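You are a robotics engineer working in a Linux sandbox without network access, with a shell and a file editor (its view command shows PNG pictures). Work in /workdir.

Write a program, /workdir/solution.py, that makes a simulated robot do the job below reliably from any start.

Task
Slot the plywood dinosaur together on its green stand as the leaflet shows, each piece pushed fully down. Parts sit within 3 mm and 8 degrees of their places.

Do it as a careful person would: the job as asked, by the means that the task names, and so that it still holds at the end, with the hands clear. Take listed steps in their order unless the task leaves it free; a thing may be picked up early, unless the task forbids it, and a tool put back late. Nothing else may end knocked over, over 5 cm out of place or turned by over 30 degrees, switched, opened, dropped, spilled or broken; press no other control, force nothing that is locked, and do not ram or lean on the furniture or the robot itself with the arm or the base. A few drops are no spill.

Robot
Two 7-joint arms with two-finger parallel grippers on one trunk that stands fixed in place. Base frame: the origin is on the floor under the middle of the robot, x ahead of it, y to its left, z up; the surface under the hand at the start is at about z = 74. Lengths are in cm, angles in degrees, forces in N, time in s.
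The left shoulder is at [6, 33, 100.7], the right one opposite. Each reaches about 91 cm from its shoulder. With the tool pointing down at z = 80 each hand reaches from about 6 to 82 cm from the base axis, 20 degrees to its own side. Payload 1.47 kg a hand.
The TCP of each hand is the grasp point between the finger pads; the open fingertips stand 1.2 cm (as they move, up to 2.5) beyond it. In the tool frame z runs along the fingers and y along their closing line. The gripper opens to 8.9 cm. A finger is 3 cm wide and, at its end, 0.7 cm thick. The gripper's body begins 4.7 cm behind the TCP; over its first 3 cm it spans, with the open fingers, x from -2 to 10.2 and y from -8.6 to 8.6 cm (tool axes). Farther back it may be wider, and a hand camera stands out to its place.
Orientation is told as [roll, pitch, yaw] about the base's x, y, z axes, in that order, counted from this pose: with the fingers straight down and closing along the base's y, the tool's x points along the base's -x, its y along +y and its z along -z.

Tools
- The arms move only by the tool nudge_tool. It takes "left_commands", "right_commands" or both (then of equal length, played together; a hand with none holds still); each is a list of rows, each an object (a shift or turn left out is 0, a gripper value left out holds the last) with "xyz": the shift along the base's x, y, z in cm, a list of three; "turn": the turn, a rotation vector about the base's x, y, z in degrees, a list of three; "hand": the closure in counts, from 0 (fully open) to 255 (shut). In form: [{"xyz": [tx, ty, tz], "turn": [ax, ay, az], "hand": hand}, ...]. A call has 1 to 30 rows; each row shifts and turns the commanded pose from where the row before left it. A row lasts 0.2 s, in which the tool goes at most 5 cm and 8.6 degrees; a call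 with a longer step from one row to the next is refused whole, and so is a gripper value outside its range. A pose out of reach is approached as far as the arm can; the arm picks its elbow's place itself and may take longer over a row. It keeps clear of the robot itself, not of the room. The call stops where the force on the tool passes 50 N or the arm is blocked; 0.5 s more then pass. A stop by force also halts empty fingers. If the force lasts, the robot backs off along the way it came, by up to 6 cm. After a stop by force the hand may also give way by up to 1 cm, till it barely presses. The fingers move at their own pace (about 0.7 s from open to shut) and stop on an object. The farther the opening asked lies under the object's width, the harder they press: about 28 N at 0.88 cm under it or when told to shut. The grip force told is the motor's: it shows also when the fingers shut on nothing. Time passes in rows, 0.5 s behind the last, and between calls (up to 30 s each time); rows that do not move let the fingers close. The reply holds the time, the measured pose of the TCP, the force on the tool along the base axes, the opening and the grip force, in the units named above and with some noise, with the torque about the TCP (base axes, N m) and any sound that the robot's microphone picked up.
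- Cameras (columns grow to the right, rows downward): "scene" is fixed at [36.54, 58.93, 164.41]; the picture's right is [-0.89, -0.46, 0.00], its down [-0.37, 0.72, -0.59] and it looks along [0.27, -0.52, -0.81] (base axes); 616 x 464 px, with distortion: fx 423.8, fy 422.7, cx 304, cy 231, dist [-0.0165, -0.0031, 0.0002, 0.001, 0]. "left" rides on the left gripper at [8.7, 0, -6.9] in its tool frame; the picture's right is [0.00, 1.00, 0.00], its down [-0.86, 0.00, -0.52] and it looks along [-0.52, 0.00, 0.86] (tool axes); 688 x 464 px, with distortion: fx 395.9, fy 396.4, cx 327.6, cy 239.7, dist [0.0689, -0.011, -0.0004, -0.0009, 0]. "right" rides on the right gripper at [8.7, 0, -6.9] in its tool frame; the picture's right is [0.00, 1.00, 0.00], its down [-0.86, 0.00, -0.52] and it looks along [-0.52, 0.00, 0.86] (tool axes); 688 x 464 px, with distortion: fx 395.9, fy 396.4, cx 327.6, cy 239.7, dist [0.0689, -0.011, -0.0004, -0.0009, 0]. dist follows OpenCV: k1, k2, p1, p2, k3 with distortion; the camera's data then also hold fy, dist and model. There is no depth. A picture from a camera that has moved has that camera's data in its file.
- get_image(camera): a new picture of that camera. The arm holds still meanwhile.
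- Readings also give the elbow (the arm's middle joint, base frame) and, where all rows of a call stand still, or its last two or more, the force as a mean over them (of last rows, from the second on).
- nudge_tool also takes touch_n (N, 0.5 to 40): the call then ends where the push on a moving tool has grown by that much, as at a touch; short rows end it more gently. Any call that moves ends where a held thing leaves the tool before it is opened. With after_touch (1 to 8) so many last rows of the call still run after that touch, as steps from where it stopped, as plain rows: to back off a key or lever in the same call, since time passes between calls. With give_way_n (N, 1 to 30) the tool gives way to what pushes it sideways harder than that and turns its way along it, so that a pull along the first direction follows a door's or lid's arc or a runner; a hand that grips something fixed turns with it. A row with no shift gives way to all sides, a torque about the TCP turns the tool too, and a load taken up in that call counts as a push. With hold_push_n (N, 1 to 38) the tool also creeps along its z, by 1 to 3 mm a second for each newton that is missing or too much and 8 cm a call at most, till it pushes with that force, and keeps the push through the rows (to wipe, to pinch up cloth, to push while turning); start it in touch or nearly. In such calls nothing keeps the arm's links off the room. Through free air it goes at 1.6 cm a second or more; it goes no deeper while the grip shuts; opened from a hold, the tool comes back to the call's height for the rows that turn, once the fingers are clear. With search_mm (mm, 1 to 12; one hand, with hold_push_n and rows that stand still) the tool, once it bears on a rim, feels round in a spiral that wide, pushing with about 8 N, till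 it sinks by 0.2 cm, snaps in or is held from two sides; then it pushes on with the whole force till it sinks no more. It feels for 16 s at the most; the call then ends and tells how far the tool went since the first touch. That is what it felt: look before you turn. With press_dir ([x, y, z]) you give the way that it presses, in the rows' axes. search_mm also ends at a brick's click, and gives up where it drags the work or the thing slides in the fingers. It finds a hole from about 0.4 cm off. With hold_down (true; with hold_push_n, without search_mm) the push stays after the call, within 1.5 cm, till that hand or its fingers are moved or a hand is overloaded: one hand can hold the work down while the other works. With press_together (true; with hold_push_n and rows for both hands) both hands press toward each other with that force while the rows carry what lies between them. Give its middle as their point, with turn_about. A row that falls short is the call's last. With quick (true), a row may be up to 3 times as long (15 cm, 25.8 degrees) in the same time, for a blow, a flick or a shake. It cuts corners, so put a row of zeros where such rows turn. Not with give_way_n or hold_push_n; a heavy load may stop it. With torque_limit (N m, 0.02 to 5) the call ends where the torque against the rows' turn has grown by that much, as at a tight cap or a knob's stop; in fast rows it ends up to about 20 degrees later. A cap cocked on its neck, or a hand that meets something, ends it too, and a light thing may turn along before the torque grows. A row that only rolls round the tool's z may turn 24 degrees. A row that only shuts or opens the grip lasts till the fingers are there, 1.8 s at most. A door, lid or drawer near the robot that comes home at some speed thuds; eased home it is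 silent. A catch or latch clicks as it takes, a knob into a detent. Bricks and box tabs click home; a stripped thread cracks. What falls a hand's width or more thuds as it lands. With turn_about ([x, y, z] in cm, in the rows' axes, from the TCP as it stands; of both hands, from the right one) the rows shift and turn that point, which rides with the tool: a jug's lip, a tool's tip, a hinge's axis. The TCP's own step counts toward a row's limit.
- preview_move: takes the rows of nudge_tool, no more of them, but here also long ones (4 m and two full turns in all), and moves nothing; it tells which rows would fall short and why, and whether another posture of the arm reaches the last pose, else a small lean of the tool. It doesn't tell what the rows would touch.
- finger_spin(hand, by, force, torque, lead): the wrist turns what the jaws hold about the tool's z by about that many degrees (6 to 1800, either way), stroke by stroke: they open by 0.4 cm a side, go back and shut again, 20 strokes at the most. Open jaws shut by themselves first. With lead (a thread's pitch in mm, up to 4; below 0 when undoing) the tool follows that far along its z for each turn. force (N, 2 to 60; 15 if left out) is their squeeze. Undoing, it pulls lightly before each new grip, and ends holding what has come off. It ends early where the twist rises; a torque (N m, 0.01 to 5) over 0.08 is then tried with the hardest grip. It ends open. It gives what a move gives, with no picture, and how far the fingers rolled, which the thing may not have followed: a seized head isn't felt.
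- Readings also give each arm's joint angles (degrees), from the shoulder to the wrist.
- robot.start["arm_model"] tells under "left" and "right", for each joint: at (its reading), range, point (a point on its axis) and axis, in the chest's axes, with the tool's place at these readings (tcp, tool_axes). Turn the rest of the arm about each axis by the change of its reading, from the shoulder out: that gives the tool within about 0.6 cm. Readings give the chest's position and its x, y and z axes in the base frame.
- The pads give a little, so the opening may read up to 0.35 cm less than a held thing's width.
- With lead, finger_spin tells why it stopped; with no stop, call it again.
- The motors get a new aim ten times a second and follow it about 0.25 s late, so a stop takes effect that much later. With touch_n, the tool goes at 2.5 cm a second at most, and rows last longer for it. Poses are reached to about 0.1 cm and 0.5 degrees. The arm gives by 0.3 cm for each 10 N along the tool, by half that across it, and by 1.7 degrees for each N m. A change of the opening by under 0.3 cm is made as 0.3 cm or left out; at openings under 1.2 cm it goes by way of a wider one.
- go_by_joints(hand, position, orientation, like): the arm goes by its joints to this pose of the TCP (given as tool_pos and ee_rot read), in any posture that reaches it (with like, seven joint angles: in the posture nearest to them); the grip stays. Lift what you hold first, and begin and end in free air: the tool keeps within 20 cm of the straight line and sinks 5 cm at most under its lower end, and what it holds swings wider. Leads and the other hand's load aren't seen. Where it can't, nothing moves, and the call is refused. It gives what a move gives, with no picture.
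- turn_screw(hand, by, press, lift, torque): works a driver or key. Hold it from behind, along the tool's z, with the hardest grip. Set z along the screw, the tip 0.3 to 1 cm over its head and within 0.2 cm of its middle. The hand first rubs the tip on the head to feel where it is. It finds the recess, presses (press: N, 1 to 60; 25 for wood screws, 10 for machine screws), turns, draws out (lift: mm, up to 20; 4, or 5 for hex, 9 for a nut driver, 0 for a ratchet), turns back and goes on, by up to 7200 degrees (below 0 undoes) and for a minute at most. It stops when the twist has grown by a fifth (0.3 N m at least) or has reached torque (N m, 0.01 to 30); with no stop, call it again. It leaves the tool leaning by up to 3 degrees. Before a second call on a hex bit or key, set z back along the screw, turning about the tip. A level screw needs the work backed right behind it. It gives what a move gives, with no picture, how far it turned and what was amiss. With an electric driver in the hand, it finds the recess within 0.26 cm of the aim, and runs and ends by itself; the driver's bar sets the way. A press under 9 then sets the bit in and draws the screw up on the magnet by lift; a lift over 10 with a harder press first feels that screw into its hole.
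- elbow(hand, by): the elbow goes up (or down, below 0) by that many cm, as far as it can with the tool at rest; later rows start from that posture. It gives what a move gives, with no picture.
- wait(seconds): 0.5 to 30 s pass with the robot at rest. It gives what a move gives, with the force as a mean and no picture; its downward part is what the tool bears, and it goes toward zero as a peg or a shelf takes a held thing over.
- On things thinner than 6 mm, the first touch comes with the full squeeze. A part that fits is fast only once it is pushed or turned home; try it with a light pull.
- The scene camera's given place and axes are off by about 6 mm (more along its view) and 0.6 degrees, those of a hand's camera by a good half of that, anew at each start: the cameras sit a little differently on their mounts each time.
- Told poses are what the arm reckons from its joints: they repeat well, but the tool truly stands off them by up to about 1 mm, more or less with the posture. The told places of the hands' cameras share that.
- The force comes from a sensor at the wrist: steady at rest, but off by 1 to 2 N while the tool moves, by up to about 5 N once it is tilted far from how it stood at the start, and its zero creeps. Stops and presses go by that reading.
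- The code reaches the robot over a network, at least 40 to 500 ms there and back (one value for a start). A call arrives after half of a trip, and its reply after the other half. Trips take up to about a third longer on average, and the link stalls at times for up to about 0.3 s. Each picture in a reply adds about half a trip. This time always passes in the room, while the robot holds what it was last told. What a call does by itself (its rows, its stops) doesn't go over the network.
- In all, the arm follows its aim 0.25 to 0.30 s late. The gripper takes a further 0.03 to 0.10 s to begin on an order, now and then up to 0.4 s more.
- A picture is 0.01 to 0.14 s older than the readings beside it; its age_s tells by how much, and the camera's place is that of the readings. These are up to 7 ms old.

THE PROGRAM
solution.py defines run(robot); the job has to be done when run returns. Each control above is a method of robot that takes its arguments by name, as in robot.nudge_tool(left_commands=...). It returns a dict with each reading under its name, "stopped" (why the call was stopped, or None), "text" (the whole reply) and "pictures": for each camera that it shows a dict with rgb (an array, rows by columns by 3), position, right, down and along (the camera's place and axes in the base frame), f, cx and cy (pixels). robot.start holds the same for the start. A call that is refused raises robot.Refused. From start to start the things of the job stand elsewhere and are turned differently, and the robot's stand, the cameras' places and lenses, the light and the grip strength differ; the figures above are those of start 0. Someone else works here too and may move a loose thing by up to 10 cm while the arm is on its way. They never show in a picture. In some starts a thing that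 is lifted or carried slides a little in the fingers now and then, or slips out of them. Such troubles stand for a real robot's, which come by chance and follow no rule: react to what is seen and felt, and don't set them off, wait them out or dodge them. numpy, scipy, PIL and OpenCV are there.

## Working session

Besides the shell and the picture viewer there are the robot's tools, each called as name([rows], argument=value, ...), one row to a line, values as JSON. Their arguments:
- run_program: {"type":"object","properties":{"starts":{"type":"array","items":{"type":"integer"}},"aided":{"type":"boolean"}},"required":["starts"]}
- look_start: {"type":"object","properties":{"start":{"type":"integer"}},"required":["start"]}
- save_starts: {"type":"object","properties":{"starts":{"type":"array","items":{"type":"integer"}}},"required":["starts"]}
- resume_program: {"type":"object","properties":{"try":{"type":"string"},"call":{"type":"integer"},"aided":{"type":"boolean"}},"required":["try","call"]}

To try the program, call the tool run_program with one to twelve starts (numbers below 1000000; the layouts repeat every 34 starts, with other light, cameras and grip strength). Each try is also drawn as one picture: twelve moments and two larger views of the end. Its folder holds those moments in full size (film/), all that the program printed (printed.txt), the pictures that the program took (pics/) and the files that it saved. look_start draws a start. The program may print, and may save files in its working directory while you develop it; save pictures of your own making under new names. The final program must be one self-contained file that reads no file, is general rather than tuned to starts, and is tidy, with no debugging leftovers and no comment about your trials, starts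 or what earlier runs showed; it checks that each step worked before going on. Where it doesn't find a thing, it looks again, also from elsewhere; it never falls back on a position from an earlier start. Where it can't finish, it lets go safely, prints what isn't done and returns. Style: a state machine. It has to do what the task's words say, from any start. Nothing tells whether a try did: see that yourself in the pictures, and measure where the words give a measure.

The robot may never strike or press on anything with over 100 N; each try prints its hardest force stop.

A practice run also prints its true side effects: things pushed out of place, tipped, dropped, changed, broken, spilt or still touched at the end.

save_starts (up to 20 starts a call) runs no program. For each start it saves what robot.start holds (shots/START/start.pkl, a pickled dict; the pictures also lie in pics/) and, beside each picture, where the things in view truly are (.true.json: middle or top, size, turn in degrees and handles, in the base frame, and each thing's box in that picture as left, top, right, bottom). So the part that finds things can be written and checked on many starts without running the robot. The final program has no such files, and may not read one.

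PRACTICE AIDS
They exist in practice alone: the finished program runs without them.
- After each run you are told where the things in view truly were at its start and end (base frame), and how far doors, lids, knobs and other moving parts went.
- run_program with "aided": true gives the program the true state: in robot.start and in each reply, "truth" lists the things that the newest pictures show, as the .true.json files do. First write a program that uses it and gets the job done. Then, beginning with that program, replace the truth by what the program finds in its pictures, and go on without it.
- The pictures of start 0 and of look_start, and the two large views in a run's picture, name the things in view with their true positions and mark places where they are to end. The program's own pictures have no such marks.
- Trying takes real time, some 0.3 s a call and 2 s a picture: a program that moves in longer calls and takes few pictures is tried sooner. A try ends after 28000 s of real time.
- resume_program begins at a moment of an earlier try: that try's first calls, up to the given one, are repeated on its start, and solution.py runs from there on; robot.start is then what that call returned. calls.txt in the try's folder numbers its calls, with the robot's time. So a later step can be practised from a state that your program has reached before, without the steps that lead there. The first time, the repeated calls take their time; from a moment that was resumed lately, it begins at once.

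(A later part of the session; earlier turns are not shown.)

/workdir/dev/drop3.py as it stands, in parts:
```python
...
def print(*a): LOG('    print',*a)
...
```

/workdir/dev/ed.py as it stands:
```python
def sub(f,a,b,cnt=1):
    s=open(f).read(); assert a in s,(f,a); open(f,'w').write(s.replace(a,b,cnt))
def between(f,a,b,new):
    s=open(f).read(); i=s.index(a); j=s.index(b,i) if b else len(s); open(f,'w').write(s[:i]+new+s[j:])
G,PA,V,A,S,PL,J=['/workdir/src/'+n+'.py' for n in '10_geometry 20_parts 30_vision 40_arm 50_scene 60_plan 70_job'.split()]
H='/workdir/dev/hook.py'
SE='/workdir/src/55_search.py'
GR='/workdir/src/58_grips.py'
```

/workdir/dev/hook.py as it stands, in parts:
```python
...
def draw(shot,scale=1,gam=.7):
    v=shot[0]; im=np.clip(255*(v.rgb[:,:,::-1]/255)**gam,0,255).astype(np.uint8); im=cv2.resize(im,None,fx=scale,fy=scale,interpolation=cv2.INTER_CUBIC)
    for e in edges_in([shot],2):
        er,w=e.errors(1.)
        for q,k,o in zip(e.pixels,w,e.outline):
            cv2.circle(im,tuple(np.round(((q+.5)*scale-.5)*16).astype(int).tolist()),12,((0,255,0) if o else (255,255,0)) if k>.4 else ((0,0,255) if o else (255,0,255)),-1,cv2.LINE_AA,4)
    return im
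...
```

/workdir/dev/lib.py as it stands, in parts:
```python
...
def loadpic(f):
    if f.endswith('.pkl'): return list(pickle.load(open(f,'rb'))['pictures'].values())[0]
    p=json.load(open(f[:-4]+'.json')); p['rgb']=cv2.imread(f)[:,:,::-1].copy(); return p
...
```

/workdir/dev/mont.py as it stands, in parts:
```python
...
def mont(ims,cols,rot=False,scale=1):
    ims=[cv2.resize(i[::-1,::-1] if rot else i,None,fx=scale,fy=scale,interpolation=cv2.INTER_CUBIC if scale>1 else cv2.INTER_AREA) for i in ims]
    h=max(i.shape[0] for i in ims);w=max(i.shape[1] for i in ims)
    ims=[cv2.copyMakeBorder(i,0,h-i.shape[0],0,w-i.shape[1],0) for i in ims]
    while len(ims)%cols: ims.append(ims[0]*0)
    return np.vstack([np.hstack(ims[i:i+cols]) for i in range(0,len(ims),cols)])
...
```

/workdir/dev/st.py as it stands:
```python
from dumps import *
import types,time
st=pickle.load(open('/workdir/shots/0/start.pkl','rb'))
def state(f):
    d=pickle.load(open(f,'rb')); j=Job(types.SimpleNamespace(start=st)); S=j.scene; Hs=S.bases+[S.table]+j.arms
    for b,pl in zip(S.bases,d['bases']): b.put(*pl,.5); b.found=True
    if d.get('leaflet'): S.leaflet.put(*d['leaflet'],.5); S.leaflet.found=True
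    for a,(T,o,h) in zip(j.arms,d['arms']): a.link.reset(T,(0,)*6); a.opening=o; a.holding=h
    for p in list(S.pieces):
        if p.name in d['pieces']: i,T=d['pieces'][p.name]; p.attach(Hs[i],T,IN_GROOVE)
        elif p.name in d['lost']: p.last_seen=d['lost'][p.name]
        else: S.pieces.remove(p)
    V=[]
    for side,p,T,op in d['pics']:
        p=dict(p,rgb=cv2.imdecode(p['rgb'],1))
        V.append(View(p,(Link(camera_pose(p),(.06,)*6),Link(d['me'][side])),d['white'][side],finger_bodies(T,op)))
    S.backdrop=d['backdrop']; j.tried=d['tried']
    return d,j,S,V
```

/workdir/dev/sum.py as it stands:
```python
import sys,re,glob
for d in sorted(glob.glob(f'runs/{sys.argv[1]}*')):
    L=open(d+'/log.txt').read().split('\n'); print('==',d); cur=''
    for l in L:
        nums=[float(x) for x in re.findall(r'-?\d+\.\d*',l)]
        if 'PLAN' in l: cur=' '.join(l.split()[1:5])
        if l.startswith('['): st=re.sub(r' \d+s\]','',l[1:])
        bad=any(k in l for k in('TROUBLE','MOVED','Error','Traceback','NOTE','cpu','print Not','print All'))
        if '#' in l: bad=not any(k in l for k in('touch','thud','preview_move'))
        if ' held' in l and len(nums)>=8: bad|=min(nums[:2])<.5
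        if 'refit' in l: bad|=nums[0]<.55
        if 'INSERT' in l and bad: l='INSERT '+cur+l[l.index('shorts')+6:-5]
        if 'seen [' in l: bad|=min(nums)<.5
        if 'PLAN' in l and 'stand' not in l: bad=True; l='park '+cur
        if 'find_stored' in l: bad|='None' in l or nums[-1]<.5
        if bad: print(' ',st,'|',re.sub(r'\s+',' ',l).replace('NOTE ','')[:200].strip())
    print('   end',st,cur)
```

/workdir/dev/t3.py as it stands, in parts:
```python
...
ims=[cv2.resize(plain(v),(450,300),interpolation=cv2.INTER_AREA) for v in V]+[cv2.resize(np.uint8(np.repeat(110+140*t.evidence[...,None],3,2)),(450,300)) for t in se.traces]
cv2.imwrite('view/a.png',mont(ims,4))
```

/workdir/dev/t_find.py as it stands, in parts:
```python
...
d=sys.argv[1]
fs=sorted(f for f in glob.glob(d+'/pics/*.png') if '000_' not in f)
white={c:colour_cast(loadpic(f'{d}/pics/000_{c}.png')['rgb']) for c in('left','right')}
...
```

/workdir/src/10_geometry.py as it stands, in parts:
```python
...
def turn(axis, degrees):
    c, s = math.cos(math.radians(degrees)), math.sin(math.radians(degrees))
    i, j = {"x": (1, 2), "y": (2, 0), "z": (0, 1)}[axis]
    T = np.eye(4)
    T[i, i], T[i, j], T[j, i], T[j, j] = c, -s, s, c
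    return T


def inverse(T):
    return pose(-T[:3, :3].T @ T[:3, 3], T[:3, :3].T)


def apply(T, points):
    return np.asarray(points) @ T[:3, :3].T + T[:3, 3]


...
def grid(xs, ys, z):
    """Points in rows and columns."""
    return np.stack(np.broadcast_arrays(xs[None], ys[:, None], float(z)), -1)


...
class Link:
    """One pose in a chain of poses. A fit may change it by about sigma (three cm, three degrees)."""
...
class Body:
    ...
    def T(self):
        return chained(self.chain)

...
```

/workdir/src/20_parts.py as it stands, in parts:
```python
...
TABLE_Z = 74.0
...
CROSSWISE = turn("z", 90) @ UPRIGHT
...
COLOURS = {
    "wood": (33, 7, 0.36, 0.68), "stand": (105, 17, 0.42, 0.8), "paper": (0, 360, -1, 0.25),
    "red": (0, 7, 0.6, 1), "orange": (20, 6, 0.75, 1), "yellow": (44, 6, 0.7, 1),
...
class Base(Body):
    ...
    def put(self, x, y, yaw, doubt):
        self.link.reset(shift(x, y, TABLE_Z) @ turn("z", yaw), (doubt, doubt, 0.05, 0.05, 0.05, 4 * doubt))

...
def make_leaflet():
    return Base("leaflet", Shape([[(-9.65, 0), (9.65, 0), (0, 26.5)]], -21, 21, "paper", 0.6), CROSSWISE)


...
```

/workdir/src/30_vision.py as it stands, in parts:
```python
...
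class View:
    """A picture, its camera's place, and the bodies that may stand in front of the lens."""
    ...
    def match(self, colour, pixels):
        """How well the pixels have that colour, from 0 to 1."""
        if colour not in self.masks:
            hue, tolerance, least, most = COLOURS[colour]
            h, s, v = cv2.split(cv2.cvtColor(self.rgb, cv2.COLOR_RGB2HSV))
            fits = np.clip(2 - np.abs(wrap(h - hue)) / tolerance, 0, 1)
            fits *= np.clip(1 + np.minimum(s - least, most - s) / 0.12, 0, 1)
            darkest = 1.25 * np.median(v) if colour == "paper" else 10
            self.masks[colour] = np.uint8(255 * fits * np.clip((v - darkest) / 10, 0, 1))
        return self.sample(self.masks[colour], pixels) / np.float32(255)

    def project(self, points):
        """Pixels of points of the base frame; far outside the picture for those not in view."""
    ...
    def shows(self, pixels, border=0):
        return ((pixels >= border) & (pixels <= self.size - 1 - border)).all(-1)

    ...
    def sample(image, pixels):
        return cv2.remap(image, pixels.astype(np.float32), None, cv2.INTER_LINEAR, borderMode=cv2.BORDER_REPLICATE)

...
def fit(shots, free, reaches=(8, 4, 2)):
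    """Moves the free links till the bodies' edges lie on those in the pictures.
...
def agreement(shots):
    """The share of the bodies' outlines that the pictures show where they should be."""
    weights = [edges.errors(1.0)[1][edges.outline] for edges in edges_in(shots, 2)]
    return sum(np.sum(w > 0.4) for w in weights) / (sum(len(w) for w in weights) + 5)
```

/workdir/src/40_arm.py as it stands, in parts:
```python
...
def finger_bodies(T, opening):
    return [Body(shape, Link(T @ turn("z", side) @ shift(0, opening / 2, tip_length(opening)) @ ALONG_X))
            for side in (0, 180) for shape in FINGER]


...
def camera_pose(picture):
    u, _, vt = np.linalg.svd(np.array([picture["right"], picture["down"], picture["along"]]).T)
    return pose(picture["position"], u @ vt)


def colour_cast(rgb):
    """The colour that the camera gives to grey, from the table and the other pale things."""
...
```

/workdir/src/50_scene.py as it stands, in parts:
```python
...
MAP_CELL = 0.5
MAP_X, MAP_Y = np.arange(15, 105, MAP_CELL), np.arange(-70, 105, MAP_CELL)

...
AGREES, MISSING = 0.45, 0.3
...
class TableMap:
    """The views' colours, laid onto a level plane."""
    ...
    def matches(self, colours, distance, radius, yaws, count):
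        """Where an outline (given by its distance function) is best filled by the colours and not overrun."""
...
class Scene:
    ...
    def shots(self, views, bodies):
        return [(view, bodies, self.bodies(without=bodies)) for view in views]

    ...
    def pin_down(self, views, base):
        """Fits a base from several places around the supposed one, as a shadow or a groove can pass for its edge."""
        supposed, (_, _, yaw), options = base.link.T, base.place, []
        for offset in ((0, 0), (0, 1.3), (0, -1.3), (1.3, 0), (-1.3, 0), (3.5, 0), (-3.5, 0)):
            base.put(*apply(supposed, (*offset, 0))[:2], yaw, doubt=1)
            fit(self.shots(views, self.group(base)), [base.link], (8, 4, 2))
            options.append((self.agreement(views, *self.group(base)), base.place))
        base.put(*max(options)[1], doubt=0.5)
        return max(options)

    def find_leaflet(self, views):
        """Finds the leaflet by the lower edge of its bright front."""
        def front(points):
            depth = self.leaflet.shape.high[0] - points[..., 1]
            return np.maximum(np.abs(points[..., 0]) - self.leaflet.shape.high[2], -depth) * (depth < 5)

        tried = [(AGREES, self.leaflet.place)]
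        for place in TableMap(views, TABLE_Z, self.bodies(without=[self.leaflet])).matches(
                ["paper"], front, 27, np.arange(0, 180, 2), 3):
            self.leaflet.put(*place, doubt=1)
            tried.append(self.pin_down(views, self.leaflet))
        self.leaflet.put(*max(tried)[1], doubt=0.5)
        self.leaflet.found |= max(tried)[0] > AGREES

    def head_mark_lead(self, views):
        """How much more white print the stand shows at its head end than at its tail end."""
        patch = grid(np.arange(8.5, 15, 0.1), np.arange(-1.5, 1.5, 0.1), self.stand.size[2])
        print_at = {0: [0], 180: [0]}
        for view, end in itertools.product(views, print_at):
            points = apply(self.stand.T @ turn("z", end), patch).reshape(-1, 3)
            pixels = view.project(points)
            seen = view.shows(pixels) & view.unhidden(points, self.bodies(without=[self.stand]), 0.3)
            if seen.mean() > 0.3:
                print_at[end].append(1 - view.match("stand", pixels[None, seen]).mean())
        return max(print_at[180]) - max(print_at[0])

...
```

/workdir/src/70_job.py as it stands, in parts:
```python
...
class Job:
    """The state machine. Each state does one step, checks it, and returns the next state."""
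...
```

run_program(starts=[13,15,24,27], aided=true)

```text
start 13: the program ran to its end; ended at 2594 s after 1360 calls; force stops 0; side effects: none; picture: runs/021_start13/film.png
truly, at the start (base frame, cm): dinosaur stand middle [55.2, 31.4, 75.3], turned -94.0 degrees; dinosaur backbone middle [39.4, 25.1, 78.8], turned -95.0 degrees; front legs piece middle [56.2, 62.8, 82.1], turned -88.0 degrees; hind legs piece middle [61.6, 0.1, 82.2], turned -80.0 degrees; dinosaur rib middle [56.5, 55.8, 79.6], turned -88.0 degrees; dinosaur rib middle [56.1, 66.3, 80.3], turned -88.0 degrees; dinosaur rib middle [62.8, -6.8, 80.7], turned -80.0 degrees; dinosaur rib middle [60.4, 7.0, 80.5], turned -80.0 degrees; dinosaur rib middle [56.4, 59.3, 80.0], turned -88.0 degrees; dinosaur rib middle [63.4, -10.3, 79.1], turned -80.0 degrees; dinosaur rib middle [55.8, 73.3, 78.6], turned -88.0 degrees; dinosaur rib middle [61.0, 3.5, 78.1], turned -80.0 degrees; neck frill middle [62.1, -3.4, 79.0], turned -80.0 degrees; horns piece middle [55.9, 69.8, 78.8], turned -88.0 degrees; grooved batten middle [39.4, 25.0, 75.1], turned -95.0 degrees; dinosaur leaflet middle [84.1, 21.7, 87.3], turned -95.0 degrees
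truly, at the end (base frame, cm): dinosaur stand middle [55.2, 31.4, 75.3], turned -94.0 degrees; dinosaur backbone middle [55.2, 31.5, 87.2], turned -94.0 degrees; front legs piece middle [55.6, 38.0, 82.1], turned -94.0 degrees; hind legs piece middle [54.6, 24.0, 82.2], turned -94.0 degrees; dinosaur rib middle [55.8, 40.8, 86.9], turned -94.0 degrees; dinosaur rib middle [55.4, 35.2, 87.7], turned -94.0 degrees; dinosaur rib middle [55.2, 32.4, 87.8], turned -94.0 degrees; dinosaur rib middle [55.0, 29.6, 87.8], turned -94.0 degrees; dinosaur rib middle [54.8, 26.8, 88.1], turned -95.0 degrees; dinosaur rib middle [54.5, 21.2, 87.1], turned -94.0 degrees; dinosaur rib middle [54.3, 18.4, 86.1], turned -94.0 degrees; dinosaur rib middle [54.1, 15.6, 85.2], turned -92.0 degrees; neck frill middle [62.1, -3.4, 79.0], turned -80.0 degrees; horns piece middle [48.5, 12.4, 74.3], turned 14.0 degrees; slotted parts block middle [61.9, -1.6, 75.1], turned -80.0 degrees; slotted parts block middle [56.2, 64.4, 75.1], turned -88.0 degrees

start 15: the program ran to its end; ended at 713 s after 276 calls; force stops 0; side effects: none; picture: runs/021_start15/film.png
truly, at the start (base frame, cm): dinosaur stand middle [68.9, 20.4, 75.3], turned -77.0 degrees; dinosaur backbone middle [50.8, 26.2, 78.8], turned -81.0 degrees; front legs piece middle [70.3, 51.5, 82.1], turned -75.0 degrees; hind legs piece middle [71.4, -12.8, 82.2], turned -61.0 degrees; dinosaur rib middle [72.1, 44.7, 79.6], turned -75.0 degrees; dinosaur rib middle [69.4, 54.9, 80.3], turned -75.0 degrees; dinosaur rib middle [74.8, -19.0, 80.7], turned -61.0 degrees; dinosaur rib middle [68.0, -6.7, 80.5], turned -61.0 degrees; dinosaur rib middle [71.2, 48.1, 80.0], turned -75.0 degrees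; dinosaur rib middle [76.5, -22.0, 79.1], turned -61.0 degrees; dinosaur rib middle [67.5, 61.6, 78.6], turned -75.0 degrees; dinosaur rib middle [69.7, -9.8, 78.1], turned -61.0 degrees; neck frill middle [73.1, -15.9, 79.0], turned -61.0 degrees; horns piece middle [68.4, 58.2, 78.8], turned -75.0 degrees; slotted parts block middle [72.2, -14.4, 75.1], turned -61.0 degrees; grooved batten middle [50.8, 26.0, 75.1], turned -81.0 degrees
truly, at the end (base frame, cm): dinosaur stand middle [68.9, 20.4, 75.3], turned -77.0 degrees; dinosaur backbone middle [50.8, 26.2, 78.8], turned -81.0 degrees; front legs piece middle [104.4, 61.0, 78.6], turned -74.0 degrees; hind legs piece middle [71.4, -12.8, 82.2], turned -61.0 degrees; dinosaur rib middle [72.1, 44.7, 79.6], turned -75.0 degrees; dinosaur rib middle [69.4, 54.9, 80.3], turned -75.0 degrees; dinosaur rib middle [74.8, -19.0, 80.7], turned -61.0 degrees; dinosaur rib middle [68.0, -6.7, 80.5], turned -61.0 degrees; dinosaur rib middle [71.2, 48.1, 80.0], turned -75.0 degrees; dinosaur rib middle [67.5, 61.6, 78.6], turned -75.0 degrees; neck frill middle [73.1, -15.9, 79.0], turned -61.0 degrees; horns piece middle [68.4, 58.2, 78.8], turned -75.0 degrees; slotted parts block middle [69.8, 53.2, 75.1], turned -75.0 degrees

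start 24: the program ran to its end; ended at 3001 s after 1430 calls; force stops 0; side effects: dino rib yellow on the floor; picture: runs/021_start24/film.png
truly, at the start (base frame, cm): dinosaur stand middle [67.6, 9.4, 75.3], turned 120.0 degrees; dinosaur backbone middle [45.9, 8.5, 78.8], turned -89.0 degrees; front legs piece middle [58.7, 42.4, 82.1], turned -94.0 degrees; hind legs piece middle [61.7, -21.1, 82.2], turned -98.0 degrees; dinosaur rib middle [58.2, 35.4, 79.6], turned -94.0 degrees; dinosaur rib middle [59.0, 45.8, 80.3], turned -94.0 degrees; dinosaur rib middle [60.7, -28.0, 80.7], turned -98.0 degrees; dinosaur rib middle [62.7, -14.2, 80.5], turned -98.0 degrees; dinosaur rib middle [58.4, 38.9, 80.0], turned -94.0 degrees; dinosaur rib middle [60.2, -31.5, 79.1], turned -98.0 degrees; dinosaur rib middle [59.5, 52.8, 78.6], turned -94.0 degrees; dinosaur rib middle [62.2, -17.6, 78.1], turned -98.0 degrees; neck frill middle [61.2, -24.5, 79.0], turned -98.0 degrees; horns piece middle [59.1, 49.3, 78.8], turned -94.0 degrees; grooved batten middle [45.9, 8.4, 75.1], turned -89.0 degrees; slotted parts block middle [61.4, -22.8, 75.1], turned -98.0 degrees
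truly, at the end (base frame, cm): dinosaur stand middle [63.8, -0.2, 75.3], turned 89.0 degrees; dinosaur backbone middle [63.8, -0.4, 87.2], turned 89.0 degrees; front legs piece middle [63.7, -6.8, 82.1], turned -91.0 degrees; hind legs piece middle [63.9, 7.2, 82.2], turned -91.0 degrees; dinosaur rib middle [63.7, -9.6, 86.9], turned -91.0 degrees; dinosaur rib middle [63.8, -4.1, 87.7], turned 89.0 degrees; dinosaur rib middle [15.0, -27.0, 0.3], turned -163.0 degrees; dinosaur rib middle [63.9, 1.5, 87.8], turned -91.0 degrees; dinosaur rib middle [63.9, 4.4, 88.1], turned -92.0 degrees; dinosaur rib middle [64.0, 9.9, 87.1], turned -91.0 degrees; dinosaur rib middle [64.0, 12.8, 86.1], turned -91.0 degrees; dinosaur rib middle [64.0, 15.6, 85.2], turned -91.0 degrees; neck frill middle [63.7, -12.4, 88.6], turned -91.0 degrees; horns piece middle [57.4, -20.8, 76.5], turned 142.0 degrees; slotted parts block middle [58.8, 44.1, 75.1], turned -94.0 degrees

start 27: the program ran to its end; ended at 2055 s after 1020 calls; force stops 0; side effects: none; picture: runs/021_start27/film.png
truly, at the start (base frame, cm): dinosaur stand middle [71.6, 23.9, 75.3], turned -100.0 degrees; dinosaur backbone middle [52.2, 33.6, 78.8], turned -91.0 degrees; front legs piece middle [69.1, 54.9, 82.1], turned -102.0 degrees; hind legs piece middle [68.8, -7.0, 82.2], turned -58.0 degrees; dinosaur rib middle [67.7, 48.0, 79.6], turned -102.0 degrees; dinosaur rib middle [69.8, 58.3, 80.3], turned -102.0 degrees; dinosaur rib middle [72.5, -12.9, 80.7], turned -58.0 degrees; dinosaur rib middle [65.1, -1.0, 80.5], turned -58.0 degrees; dinosaur rib middle [68.4, 51.4, 80.0], turned -102.0 degrees; dinosaur rib middle [74.4, -15.9, 79.1], turned -58.0 degrees;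 dinosaur rib middle [71.2, 65.2, 78.6], turned -102.0 degrees; dinosaur rib middle [67.0, -4.0, 78.1], turned -58.0 degrees; neck frill middle [70.7, -10.0, 79.0], turned -58.0 degrees; horns piece middle [70.4, 61.7, 78.8], turned -102.0 degrees; grooved batten middle [52.2, 33.4, 75.1], turned -91.0 degrees; slotted parts block middle [69.7, -8.5, 75.1], turned -58.0 degrees
truly, at the end (base frame, cm): dinosaur stand middle [71.7, 23.9, 75.3], turned -99.0 degrees; dinosaur backbone middle [71.8, 24.0, 87.2], turned -99.0 degrees; front legs piece middle [72.8, 30.4, 82.1], turned -99.0 degrees; hind legs piece middle [70.5, 16.6, 82.2], turned -100.0 degrees; dinosaur rib middle [73.3, 33.2, 86.9], turned -99.0 degrees; dinosaur rib middle [72.4, 27.6, 87.7], turned 80.0 degrees; dinosaur rib middle [71.9, 24.9, 87.8], turned -100.0 degrees; dinosaur rib middle [71.4, 22.1, 87.8], turned -100.0 degrees; dinosaur rib middle [71.0, 19.3, 88.1], turned -99.0 degrees; dinosaur rib middle [70.1, 13.8, 87.1], turned -99.0 degrees; dinosaur rib middle [69.6, 11.1, 86.1], turned -99.0 degrees; dinosaur rib middle [69.1, 8.3, 85.2], turned 81.0 degrees; neck frill middle [73.7, 35.9, 88.6], turned -100.0 degrees; horns piece middle [74.2, 38.7, 88.0], turned -99.0 degrees; slotted parts block middle [69.4, 56.6, 75.1], turned -102.0 degrees; grooved batten middle [52.1, 33.4, 75.1], turned -91.0 degrees
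```

```bash
cd /workdir && sed -i "s/'NOTE','cpu',/'NOTE',/; s/        if bad: print/        if 'slipped' in l and 'DROP' in prev: bad=False\n        prev=l\n        if bad: print/; s/cur=''/cur=prev=''/" dev/sum.py && python3 dev/sum.py 021; grep -m1 find_leaflet runs/021*/log.txt
```

```text
== runs/021_start13
  4 survey | find_leaflet no leaflet [0. 0. 0.] 0.0
  98 choose | park red rib left block
  163 carry | DROP orange rib
  163 carry | TROUBLE the piece slipped out of the left hand
  168 survey | find_leaflet no leaflet [0. 0. 0.] 0.0
  215 search | found orange rib table [54. 44. 77.] tilt 90 err 0.1
  225 gather | TROUBLE the fingers missed the orange rib
  239 survey | find_leaflet no leaflet [0. 0. 0.] 0.0
  255 take_stock | seen [0.88 0.84 0.9 0.14 0.85 0.82 0.93 0.93 0.82 0.91 0.75 0.92 0.87] missing orange rib
  289 search | found orange rib table [56. 44. 77.] tilt 90 err 0.0
  299 gather | TROUBLE the fingers missed the orange rib
  312 survey | find_leaflet no leaflet [0. 0. 0.] 0.0
  328 take_stock | seen [0.86 0.85 0.9 0.32 0.92 0.82 0.92 0.92 0.84 0.82 0.82 0.96 0.88]
  358 gather | took l w1.0 at [3.9 0.1] dir [-0. -0. -1.] lean 1
  371 hand_over | # refused go_by_joints it found no way there; nothing moved [ 51. 8. 102.]
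  371 hand_over | # refused go_by_joints it found no way there; nothing moved [ 50. 8. 103.]
  371 hand_over | # refused go_by_joints it found no way there; nothing moved [ 49. 7. 102.]
  371 hand_over | took r w0.6 at [-0.1 9.3] dir [-0.2 -1. -0. ] lean 61
  386 choose_seat | park orange rib right block
  471 carry | DROP teal rib
  471 carry | TROUBLE the piece slipped out of the left hand
  523 search | found teal rib table [55. 31. 91.] tilt 4 err 0.0
  531 gather | took l w0.6 at [0.1 8.7] dir [ 0.2 -1. 0. ] lean 11
  543 choose_seat | park teal rib left block
  627 carry | DROP yellow rib
  627 carry | TROUBLE the piece slipped out of the left hand
  679 search | found yellow rib table [68. 19. 74.] tilt 90 err 0.1
  692 gather | took l w4.2 at [2.6 7. ] dir [ 0. -0. -1.] lean 0
  706 hand_over | took r w0.6 at [ 0.1 10.1] dir [ 0.2 -1. 0. ] lean 54
  724 choose_seat | park yellow rib right block
  782 align | slid [ 0.05 -0.04 3.51]
  804 carry | # 805 nudge_tool stopped in row 5 (left hand): the held thing left the tool; the commanded pose is now the measured one
  804 carry | TROUBLE the piece slipped out of the left hand
  855 search | found purple rib block [56. 73. 79.] tilt 0 err 0.1
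  903 carry | DROP blue rib
  956 search | found blue rib block [ 63. -10. 79.] tilt 1 err 0.1
  1002 carry | DROP horns
  1002 carry | TROUBLE the piece slipped out of the left hand
  1054 search | found horns table [56. 51. 76.] tilt 111 err 0.1
  1071 gather | took l w4.0 at [-0. 2.1] dir [-0. 0.6 -0.8] lean 14
  1088 hand_over | took r w0.6 at [0.1 5.6] dir [ 0.2 -1. 0. ] lean 69
  1104 choose_seat | park horns right block cost
  1104 carry | # refused go_by_joints it found no way there; nothing moved [ 59. 6. 107.]
  1104 carry | TROUBLE the right hand did not get to its aim
  1104 survey | # refused go_by_joints it found no way there; nothing moved [ 54. -55. 110.]
  1153 choose_seat | park horns right block cost
  1157 align | # 1158 nudge_tool stopped in row 1 (right hand): the held thing left the tool; the commanded pose is now the measured one
  1157 align | TROUBLE the piece slipped out of the right hand
  1205 search | found horns table [56. 12. 74.] tilt 90 err 0.1
  1222 gather | took r w1.2 at [1.6 5.4] dir [-0.1 -0.8 0.6] lean 51
  1236 hand_over | took l w0.6 at [1. 1.6] dir [ 1. -0. 0.] lean 51
  1251 hand_over | took r w0.6 at [-0.1 5.6] dir [-0.2 -1. -0. ] lean 54
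  1268 choose_seat | park horns right block cost
  1268 carry | TROUBLE the piece slipped out of the right hand
  1320 search | found horns table [54. 4. 76.] tilt 90 err 0.1
  1331 gather | took r w4.0 at [-0. 2.5] dir [ 0. 0. -1.] lean 1
  1344 hand_over | refit_piece ['1353_left', '1354_right'] [(0.29), (0.15)] [ 0.44 -0.41 0.38 -0.91 -0.17 3.24]
  1344 hand_over | TROUBLE the horns is not seen in the hand
  1354 set_down | TROUBLE the right hand does not reach its aim
  1355 set_down | TROUBLE the right hand does not reach its aim
  1355 report | print Not mounted: horns, frill.
   end 1355 report horns right block cost
== runs/021_start15
  4 survey | find_leaflet no leaflet [0. 0. 0.] 0.0
  57 carry | DROP front legs
  57 carry | TROUBLE the piece slipped out of the left hand
  62 survey | find_leaflet no leaflet [0. 0. 0.] 0.0
  110 search | TROUBLE the front legs was not found
  116 survey | find_leaflet no leaflet [0. 0. 0.] 0.0
  164 search | TROUBLE the front legs was not found
  170 survey | find_leaflet no leaflet [0. 0. 0.] 0.0
  215 search | TROUBLE the front legs was not found
  223 survey | find_leaflet no leaflet [0. 0. 0.] 0.0
  270 search | TROUBLE the front legs was not found
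  276 report | print Not mounted: front legs, hind legs, backbone, orange rib, red rib, teal rib, green rib, yellow rib, pink rib, purple rib, blue rib, horns, frill.
   end 276 report front legs left stand
== runs/021_start24
  4 survey | find_leaflet no leaflet [0. 0. 0.] 0.0
  89 align | slid [-0.02 -0.67 -0.1 ]
  115 carry | DROP backbone
  115 carry | TROUBLE the piece slipped out of the left hand
  120 survey | find_leaflet no leaflet [0. 0. 0.] 0.0
  167 search | found backbone table [66. 10. 77.] tilt 90 err 0.1
  180 gather | took l w3.6 at [11.7 2.8] dir [-0. 0. -1.] lean 1
  195 hand_over | !!! MOVED 197 dinosaur stand [67.6, 9.4, 75.3] 120.0 -> [63.8, -0.2, 75.3] 89.0
  195 hand_over | refit_piece ['200_right', '201_left'] [(0.02), (0.15)] [-0.02 -0.05 -0.66 3.02 -0.95 0.12]
  195 hand_over | TROUBLE the backbone is not seen in the hand
  202 survey | !!! MOVED 204 slotted parts block [61.4, -22.8, 75.1] -98.0 -> [59.5, -26.9, 75.1] -91.0
  202 survey | find_leaflet no leaflet [0. 0. 0.] 0.0
  215 take_stock | # refused go_by_joints it found no way there; nothing moved [31. 12. 98.]
  239 hand_over | refit_piece ['244_right', '245_left'] [(0.01), (0.07)] [-0.07 0.23 -0.29 -0.19 -1.1 -0.85]
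  239 hand_over | TROUBLE the backbone is not seen in the hand
  246 survey | TROUBLE the piece slipped out of the left hand
  248 survey | find_leaflet no leaflet [0. 0. 0.] 0.0
  295 search | found backbone table [72. 58. 74.] tilt 90 err 0.1
  309 gather | took l w4.7 at [-3.7 5.2] dir [-0.3 -0.1 0.9] lean 19
  323 hand_over | took r w0.6 at [2.9 5. ] dir [ 0.2 -1. 0. ] lean 44
  341 align | slid [ 0.59 -0. -0.4 ]
  363 carry | DROP orange rib
  363 carry | TROUBLE the piece slipped out of the left hand
  368 survey | find_leaflet no leaflet [0. 0. 0.] 0.0
  423 search | found orange rib table [72. 58. 74.] tilt 90 err 0.0
  437 gather | took l w4.4 at [-2.6 6.1] dir [-0.3 -0.1 -0.9] lean 20
  455 hand_over | took r w0.6 at [-0.3 10.4] dir [-0.6 -0.8 -0. ] lean 36
  504 align | slid [ 0.05 -0.71 0.64]
  554 carry | DROP green rib
  559 survey | find_leaflet no leaflet [0. 0. 0.] 0.0
  613 search | found green rib table [ 55. -18. 80.] tilt 6 err 0.1
  621 gather | took r w0.6 at [-0.1 9.7] dir [-0.2 -1. -0. ] lean 15
  637 choose_seat | park green rib right block
  700 carry | DROP yellow rib
  700 carry | TROUBLE the piece slipped out of the right hand
  705 survey | find_leaflet no leaflet [0. 0. 0.] 0.0
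  758 search | TROUBLE the yellow rib was not found
  762 survey | find_leaflet no leaflet [0. 0. 0.] 0.0
  813 search | TROUBLE the yellow rib was not found
  822 survey | find_leaflet no leaflet [0. 0. 0.] 0.0
  872 search | TROUBLE the yellow rib was not found
  884 survey | find_leaflet no leaflet [0. 0. 0.] 0.0
  936 search | TROUBLE the yellow rib was not found
  947 set_down | GAVE UP yellow rib
  1040 carry | DROP horns
  1040 carry | TROUBLE the piece slipped out of the left hand
  1045 survey | find_leaflet no leaflet [0. 0. 0.] 0.0
  1100 search | TROUBLE the horns was not found
  1111 survey | find_leaflet no leaflet [0. 0. 0.] 0.0
  1162 search | TROUBLE the horns was not found
  1174 survey | find_leaflet no leaflet [0. 0. 0.] 0.0
  1224 search | TROUBLE the horns was not found
  1237 survey | find_leaflet no leaflet [0. 0. 0.] 0.0
  1290 search | found horns table [68. 24. 77.] tilt 87 err 1.2
  1300 gather | took l w0.6 at [-0.7 0.9] dir [-1. 0. -0.] lean 28
  1316 hand_over | took r w0.6 at [0.1 5.6] dir [ 0.2 -1. 0. ] lean 54
  1334 align | slid [ 0.01 -0.61 3.52]
  1334 align | held [(0.71), (0.33)] [0.1 0.16 0. 0.4 0.03 1.13]
  1340 insert | INSERT horns right stand cost [1.41 1.28 1.34 1.24 1.21 1.24]
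  1354 align | held [(0.7), (0.44)] [ 0. 0.05 0. 0.44 -0.13 -0.17]
  1359 insert | INSERT horns right stand cost [1.45 1.35 1.35 1.3 1.21 1.34]
  1376 align | slid [ 0.43 -2.57 7.38]
  1376 align | held [(0.54), (0.39)] [-0.02 0.06 -0.01 0.11 -0.01 0.15]
  1385 release | seen [0.18] missing horns
  1385 release | TROUBLE the horns is not seen in its seat
  1389 set_down | GAVE UP horns
  1429 report | print All pieces are mounted.
   end 1429 report frill right stand cost
== runs/021_start27
  4 survey | find_leaflet no leaflet [0. 0. 0.] 0.0
  117 carry | DROP backbone
  117 carry | TROUBLE the piece slipped out of the left hand
  122 survey | find_leaflet no leaflet [0. 0. 0.] 0.0
  170 search | found backbone table [64. 29. 77.] tilt 86 err 0.1
  177 gather | took l w4.5 at [-7.3 4.6] dir [ 0. 0. -1.] lean 4
  189 hand_over | took r w0.6 at [-0.2 5.1] dir [-0.5 -0.9 -0. ] lean 53
  214 choose_seat | park backbone right batten cost
  274 carry | DROP orange rib
  274 carry | TROUBLE the piece slipped out of the left hand
  279 survey | find_leaflet no leaflet [0. 0. 0.] 0.0
  343 search | found orange rib table [90. 52. 78.] tilt 135 err 0.1
  352 gather | took l w0.6 at [2. 5.9] dir [-1. 0. 0.] lean 45
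  365 hand_over | took r w0.6 at [0.1 9.3] dir [ 0.3 -1. 0. ] lean 57
  381 choose_seat | park orange rib right batten
  509 choose | park yellow rib right block
  575 carry | DROP pink rib
  575 carry | TROUBLE the piece slipped out of the left hand
  580 survey | find_leaflet no leaflet [0. 0. 0.] 0.0
  643 search | found pink rib table [66. 7. 76.] tilt 69 err 0.1
  660 gather | took l w1.4 at [0. 7.1] dir [ 0. 0. -1.] lean 31
  674 hand_over | TROUBLE the piece slipped out of the left hand
  677 survey | find_leaflet no leaflet [0. 0. 0.] 0.0
  739 search | found pink rib table [57. 9. 74.] tilt 90 err 0.1
  756 gather | took l w4.4 at [-0. 0.8] dir [0. 0. 1.] lean 0
  774 hand_over | took r w0.6 at [0.1 4.9] dir [ 0.2 -1. 0. ] lean 57
  789 choose_seat | park pink rib right block
  821 align | slid [-0.1 -0.02 -3.4 ]
  863 choose | park blue rib right block
  948 choose | park frill right block cost
  1020 report | print All pieces are mounted.
   end 1020 report frill left stand cost
runs/021_start13/log.txt:    find_leaflet NOTE no leaflet [0. 0. 0.] 0.0
runs/021_start15/log.txt:    find_leaflet NOTE no leaflet [0. 0. 0.] 0.0
runs/021_start24/log.txt:    find_leaflet NOTE no leaflet [0. 0. 0.] 0.0
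runs/021_start27/log.txt:    find_leaflet NOTE no leaflet [0. 0. 0.] 0.0
```

```bash
cd /workdir && export OMP_NUM_THREADS=1 OPENBLAS_NUM_THREADS=1 && cat > dev/t_leaf.py <<'E'
from st import *
ims=[]
for dirn in sorted(glob.glob('runs/'+sys.argv[1]+'*')):
    fs=sorted(glob.glob(dirn+'/pics/*.png')); W={s:colour_cast(loadpic(f'{dirn}/pics/000_{s}.png')['rgb']) for s in('left','right')}
    V=[]
    for f in [f for f in fs if '/000_' not in f and len(os.path.basename(f).split('_')[0])==3][:6]:
        p=loadpic(f); C=camera_pose(p); j=Job(types.SimpleNamespace(start=st))
        V.append(View(p,(Link(C,(.06,)*6),Link(np.eye(4))),W[f.split('_')[-1][:-4]],finger_bodies(C@inverse(j.arms[0].mount),8.9)))
    S=j.scene
    old=S.pin_down
    def pd(v,b):
        p0=b.place; r=old(v,b); print('  ',np.array(p0),r[0],np.array(r[1])); return r
    S.pin_down=pd
    t=time.time(); S.find_leaflet(V); print(dirn,S.leaflet.found,time.time()-t)
    v=V[-2]; v.match('paper',np.zeros((1,1,2)))
    ims+=[draw(S.shots([v],[S.leaflet])[0]),np.repeat(v.masks['paper'][...,None],3,2)]
cv2.imwrite('view/a.png',mont(ims,4,0,.65))
E
python3 dev/t_leaf.py 021
```

```text
   [39.   7.5 90. ] 0.11092150170648464 [38.857 11.07  89.616]
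   [39.  10.5 90. ] 0.12280701754385964 [38.879 14.029 89.606]
   [39.   4.5 90. ] 0.10801393728222997 [38.838  8.35  89.627]
runs/021_start13 False 1.8844985961914062
   [ 49.5 -11.   90. ] 0.1636085626911315 [ 49.181 -14.552  90.421]
   [ 49.5 -14.   90. ] 0.16539050535987748 [ 49.18  -14.524  90.418]
   [49.5 -8.  90. ] 0.15040650406504066 [ 49.159 -11.434  90.405]
runs/021_start15 False 2.0832326412200928
   [ 48.5 -11.5  90. ] 0.18322981366459629 [ 48.447 -15.107  89.794]
   [48. -9. 92.] 0.17894736842105263 [48.469 -9.406 89.794]
   [ 48.5 -16.5  90. ] 0.19482758620689655 [ 48.443 -18.411  89.771]
runs/021_start24 False 2.317821502685547
   [ 54.  -15.5  90. ] 0.12661870503597122 [ 53.937 -15.892  90.551]
   [ 54.  -18.5  90. ] 0.1282051282051282 [ 53.956 -18.222  90.585]
   [ 54.  -12.5  90. ] 0.12134502923976608 [ 53.972 -16.489  90.437]
runs/021_start27 False 2.1524596214294434
```

View /workdir/view/a.png

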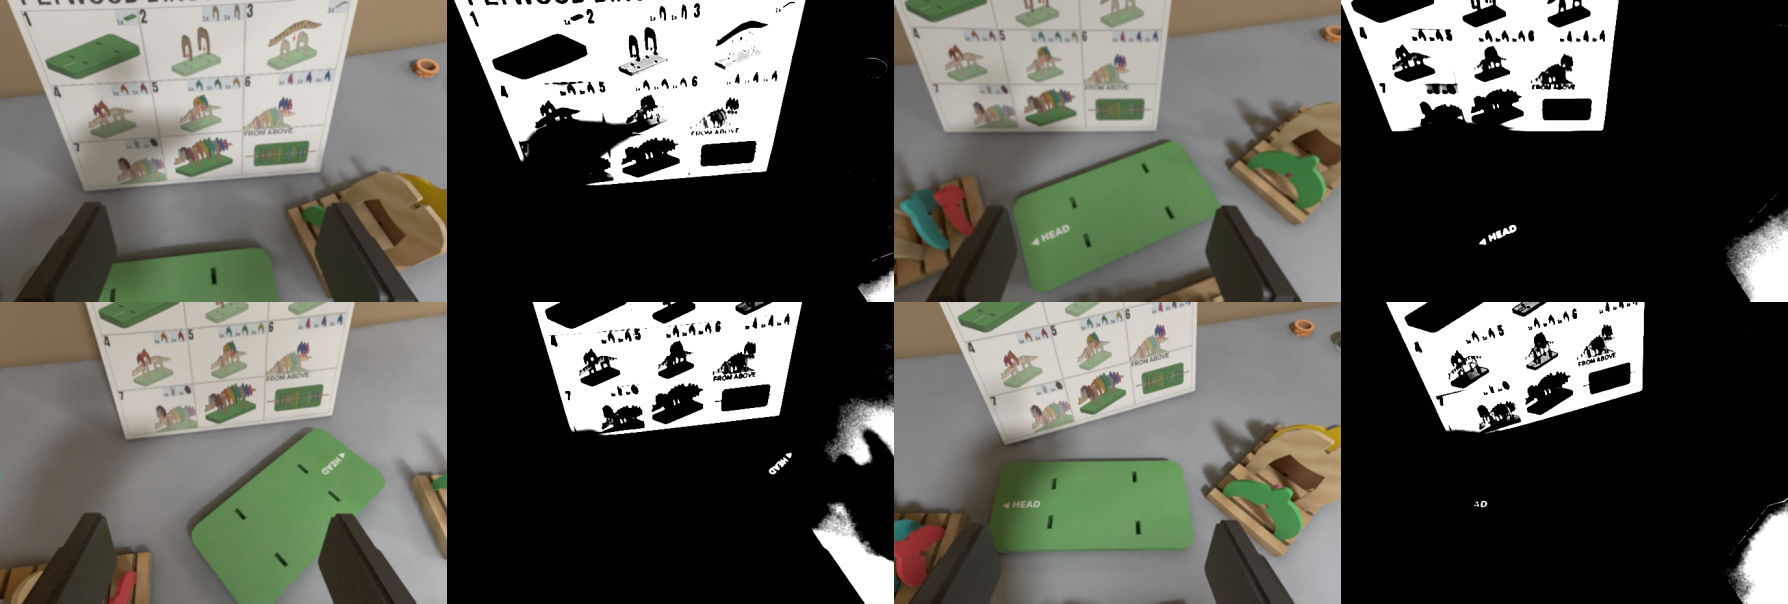

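```bash
cd /workdir && export OMP_NUM_THREADS=1 OPENBLAS_NUM_THREADS=1 && python3 - <<'E'
exec(open('dev/ed.py').read())
between(S,'    def find_leaflet','    def head_mark_lead','''    def find_leaflet(self, views):
        """Finds the leaflet by the lower edge of its bright front, in the view that looks farthest ahead."""
        leaflet = self.leaflet

        def front(points):
            depth = leaflet.shape.high[0] - points[..., 1]
            outside = np.maximum(np.abs(points[..., 0]) - leaflet.shape.high[2], -depth)
            return outside * (depth < np.where(outside < 0, 15, 5))

        ahead = max(views, key=lambda view: view.T[0, 3] + 50 * view.T[0, 2])
        tried = [(AGREES, leaflet.place)]
        for place in TableMap([ahead], TABLE_Z).matches(["paper"], front, 27, np.arange(0, 180, 2), 6):
            leaflet.put(*place, doubt=1)
            tried.append(self.pin_down([ahead], leaflet))
        leaflet.put(*max(tried)[1], doubt=0.5)
        leaflet.found |= max(tried)[0] > AGREES

''')
sub(S,'np.arange(15, 105, MAP_CELL), np.arange(-70','np.arange(15, 120, MAP_CELL), np.arange(-70')
E
python3 dev/t_leaf.py 021
```

```text
   [ 94.5  -0.5 148. ] 0.47643979057591623 [ 98.269  -2.863 148.865]
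   [ 92.   0. 142.] 0.22167487684729065 [ 93.59    1.284 144.053]
   [ 89.5   1.5 140. ] 0.15656565656565657 [ 90.391   1.977 139.08 ]
   [92.5 14.5 72. ] 0.19607843137254902 [93.252 17.503 77.23 ]
   [ 95.  -3. 142.] 0.19095477386934673 [ 95.432  -1.385 143.122]
   [ 87.   3. 138.] 0.13615023474178403 [ 89.67    1.167 139.105]
runs/021_start13 True 1.5048754215240479
   [97. 28. 80.] 0.4714285714285714 [96.956 28.435 80.832]
   [98. 33. 80.] 0.4857142857142857 [96.957 28.448 80.831]
   [96.  20.5 80. ] 0.2751677852348993 [95.005 16.496 80.793]
   [102.5  22.   94. ] 0.31654676258992803 [102.563  26.521  91.194]
   [98.5 35.5 80. ] 0.288135593220339 [98.745 35.731 78.595]
   [96.5 30.5 76. ] 0.4785714285714286 [96.956 28.445 80.83 ]
runs/021_start15 True 1.2615997791290283
   [96. 18. 86.] 0.6095890410958904 [95.872 14.7   87.878]
   [95.5 12.5 88. ] 0.5958904109589042 [95.874 14.624 87.887]
   [96.5 20.5 86. ] 0.5374149659863946 [95.924 16.102 87.905]
   [95.5 15.5 84. ] 0.6054421768707483 [95.875 14.785 87.882]
   [96.5 23.5 86. ] 0.3829787234042553 [96.335 27.11  87.855]
   [96. 10. 88.] 0.5753424657534246 [95.888 14.453 87.91 ]
runs/021_start24 True 1.1375939846038818
   [100.   17.5 100. ] 0.6083916083916084 [99.598 19.935 99.586]
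   [99.  22.5 90. ] 0.5422535211267606 [99.944 19.869 97.676]
   [99.5 20.  96. ] 0.6312056737588653 [100.469  20.013  95.895]
   [98.5 25.  90. ] 0.5384615384615384 [99.387 21.046 99.571]
   [100.5  15.  100. ] 0.6170212765957447 [99.764 18.848 99.547]
   [98.5 28.  86. ] 0.2518518518518518 [99.764 28.45  92.414]
runs/021_start27 True 1.4032585620880127
```

View /workdir/view/a.png

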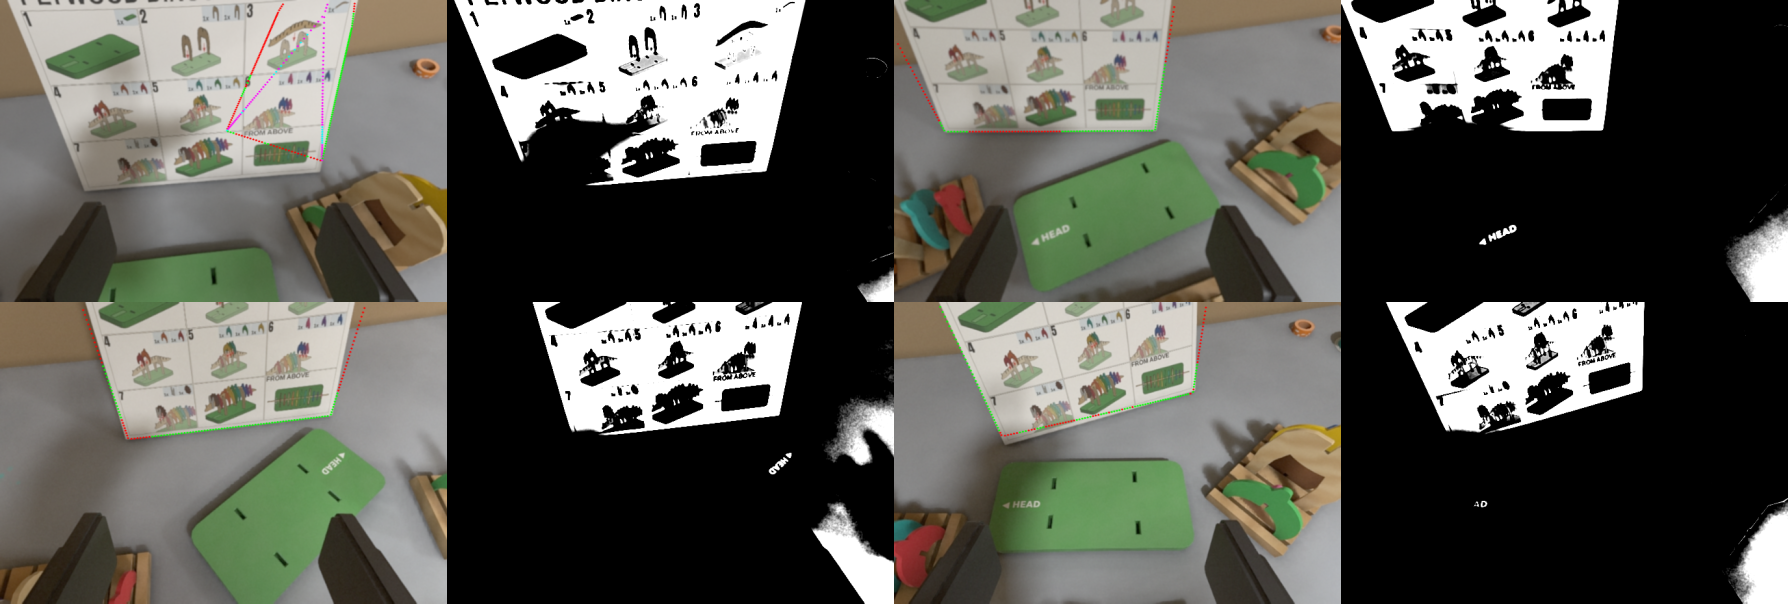

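```bash
cd /workdir && export OMP_NUM_THREADS=1 OPENBLAS_NUM_THREADS=1 && python3 - <<'E'
exec(open('dev/ed.py').read())
between(S,'    def find_leaflet','    def head_mark_lead','''    def find_leaflet(self, views):
        """Finds the leaflet by the step from bright to dark all round its front, in the view that looks farthest ahead."""
        leaflet = self.leaflet
        view = max(views, key=lambda view: apply(view.T, (0, 0, 50))[0])
        corners = apply(CROSSWISE, [(*leaflet.shape.loops[0][i], z * leaflet.shape.high[2])
                                    for i, z in ((1, -1), (0, -1), (0, 1), (1, 1))])
        rim = np.vstack([np.linspace(a, b, 12) for a, b in zip(corners, corners[1:])])
        inward = 0.04 * (corners.mean(0) - rim)
        places = grid(MAP_X[::2], MAP_Y[::2], TABLE_Z).reshape(-1, 1, 3)
        paleness = np.log(view.rgb.min(2) + 5)
        options = []
        for yaw in range(40, 141, 2):
            inner, outer = (view.project(places + apply(turn("z", yaw), rim + side * inward)) for side in (1, -1))
            steps = np.clip(view.sample(paleness, inner) - view.sample(paleness, outer), -0.25, 0.25)
            scores = (steps * view.shows(outer)).sum(1)
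            options.append((scores.max(), (*places[scores.argmax(), 0, :2], yaw)))
        leaflet.put(*max(options)[1], doubt=1)
        fit(self.shots([view], [leaflet]), [leaflet.link])
        leaflet.found = self.agreement([view], leaflet) > MISSING

''')
sub(S,"        return max(options)\n","")
sub(PA,'[(-9.65, 0), (9.65, 0), (0, 26.5)]], -21, 21, "paper", 0.6)','[(9.65, 0), (-3.9, 26.5), (-9.65, 0)]], -21, 21, "white", 0.6)')
sub(PA,' "paper": (0, 360, -1, 0.25),','')
sub(S,'"paper", ','')
sub(V,'''            darkest = 1.25 * np.median(v) if colour == "paper" else 10
            self.masks[colour] = np.uint8(255 * fits * np.clip((v - darkest) / 10, 0, 1))
''','''            self.masks[colour] = np.uint8(255 * fits * np.clip(v / 10 - 1, 0, 1))
''')
between('dev/t_leaf.py','    old=S.pin_down',None,'''    t=time.time(); S.find_leaflet(V); print(dirn,S.leaflet.found,np.array(S.leaflet.place),S.agreement([V[-2]],S.leaflet),time.time()-t)
    ims+=[draw(S.shots([V[-2]],[S.leaflet])[0])]
cv2.imwrite('view/a.png',mont(ims,4,0,.65))
''')
E
python3 dev/t_leaf.py 021
```

```text
runs/021_start13 True [84.943 21.076 86.756] 0.6666666666666666 5.94894003868103
runs/021_start15 True [96.933 28.275 80.831] 0.8958333333333334 5.665021657943726
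runs/021_start24 True [95.839 14.986 87.769] 0.8402777777777778 6.0039472579956055
runs/021_start27 True [99.557 20.078 99.515] 0.9290780141843972 5.777002573013306
```

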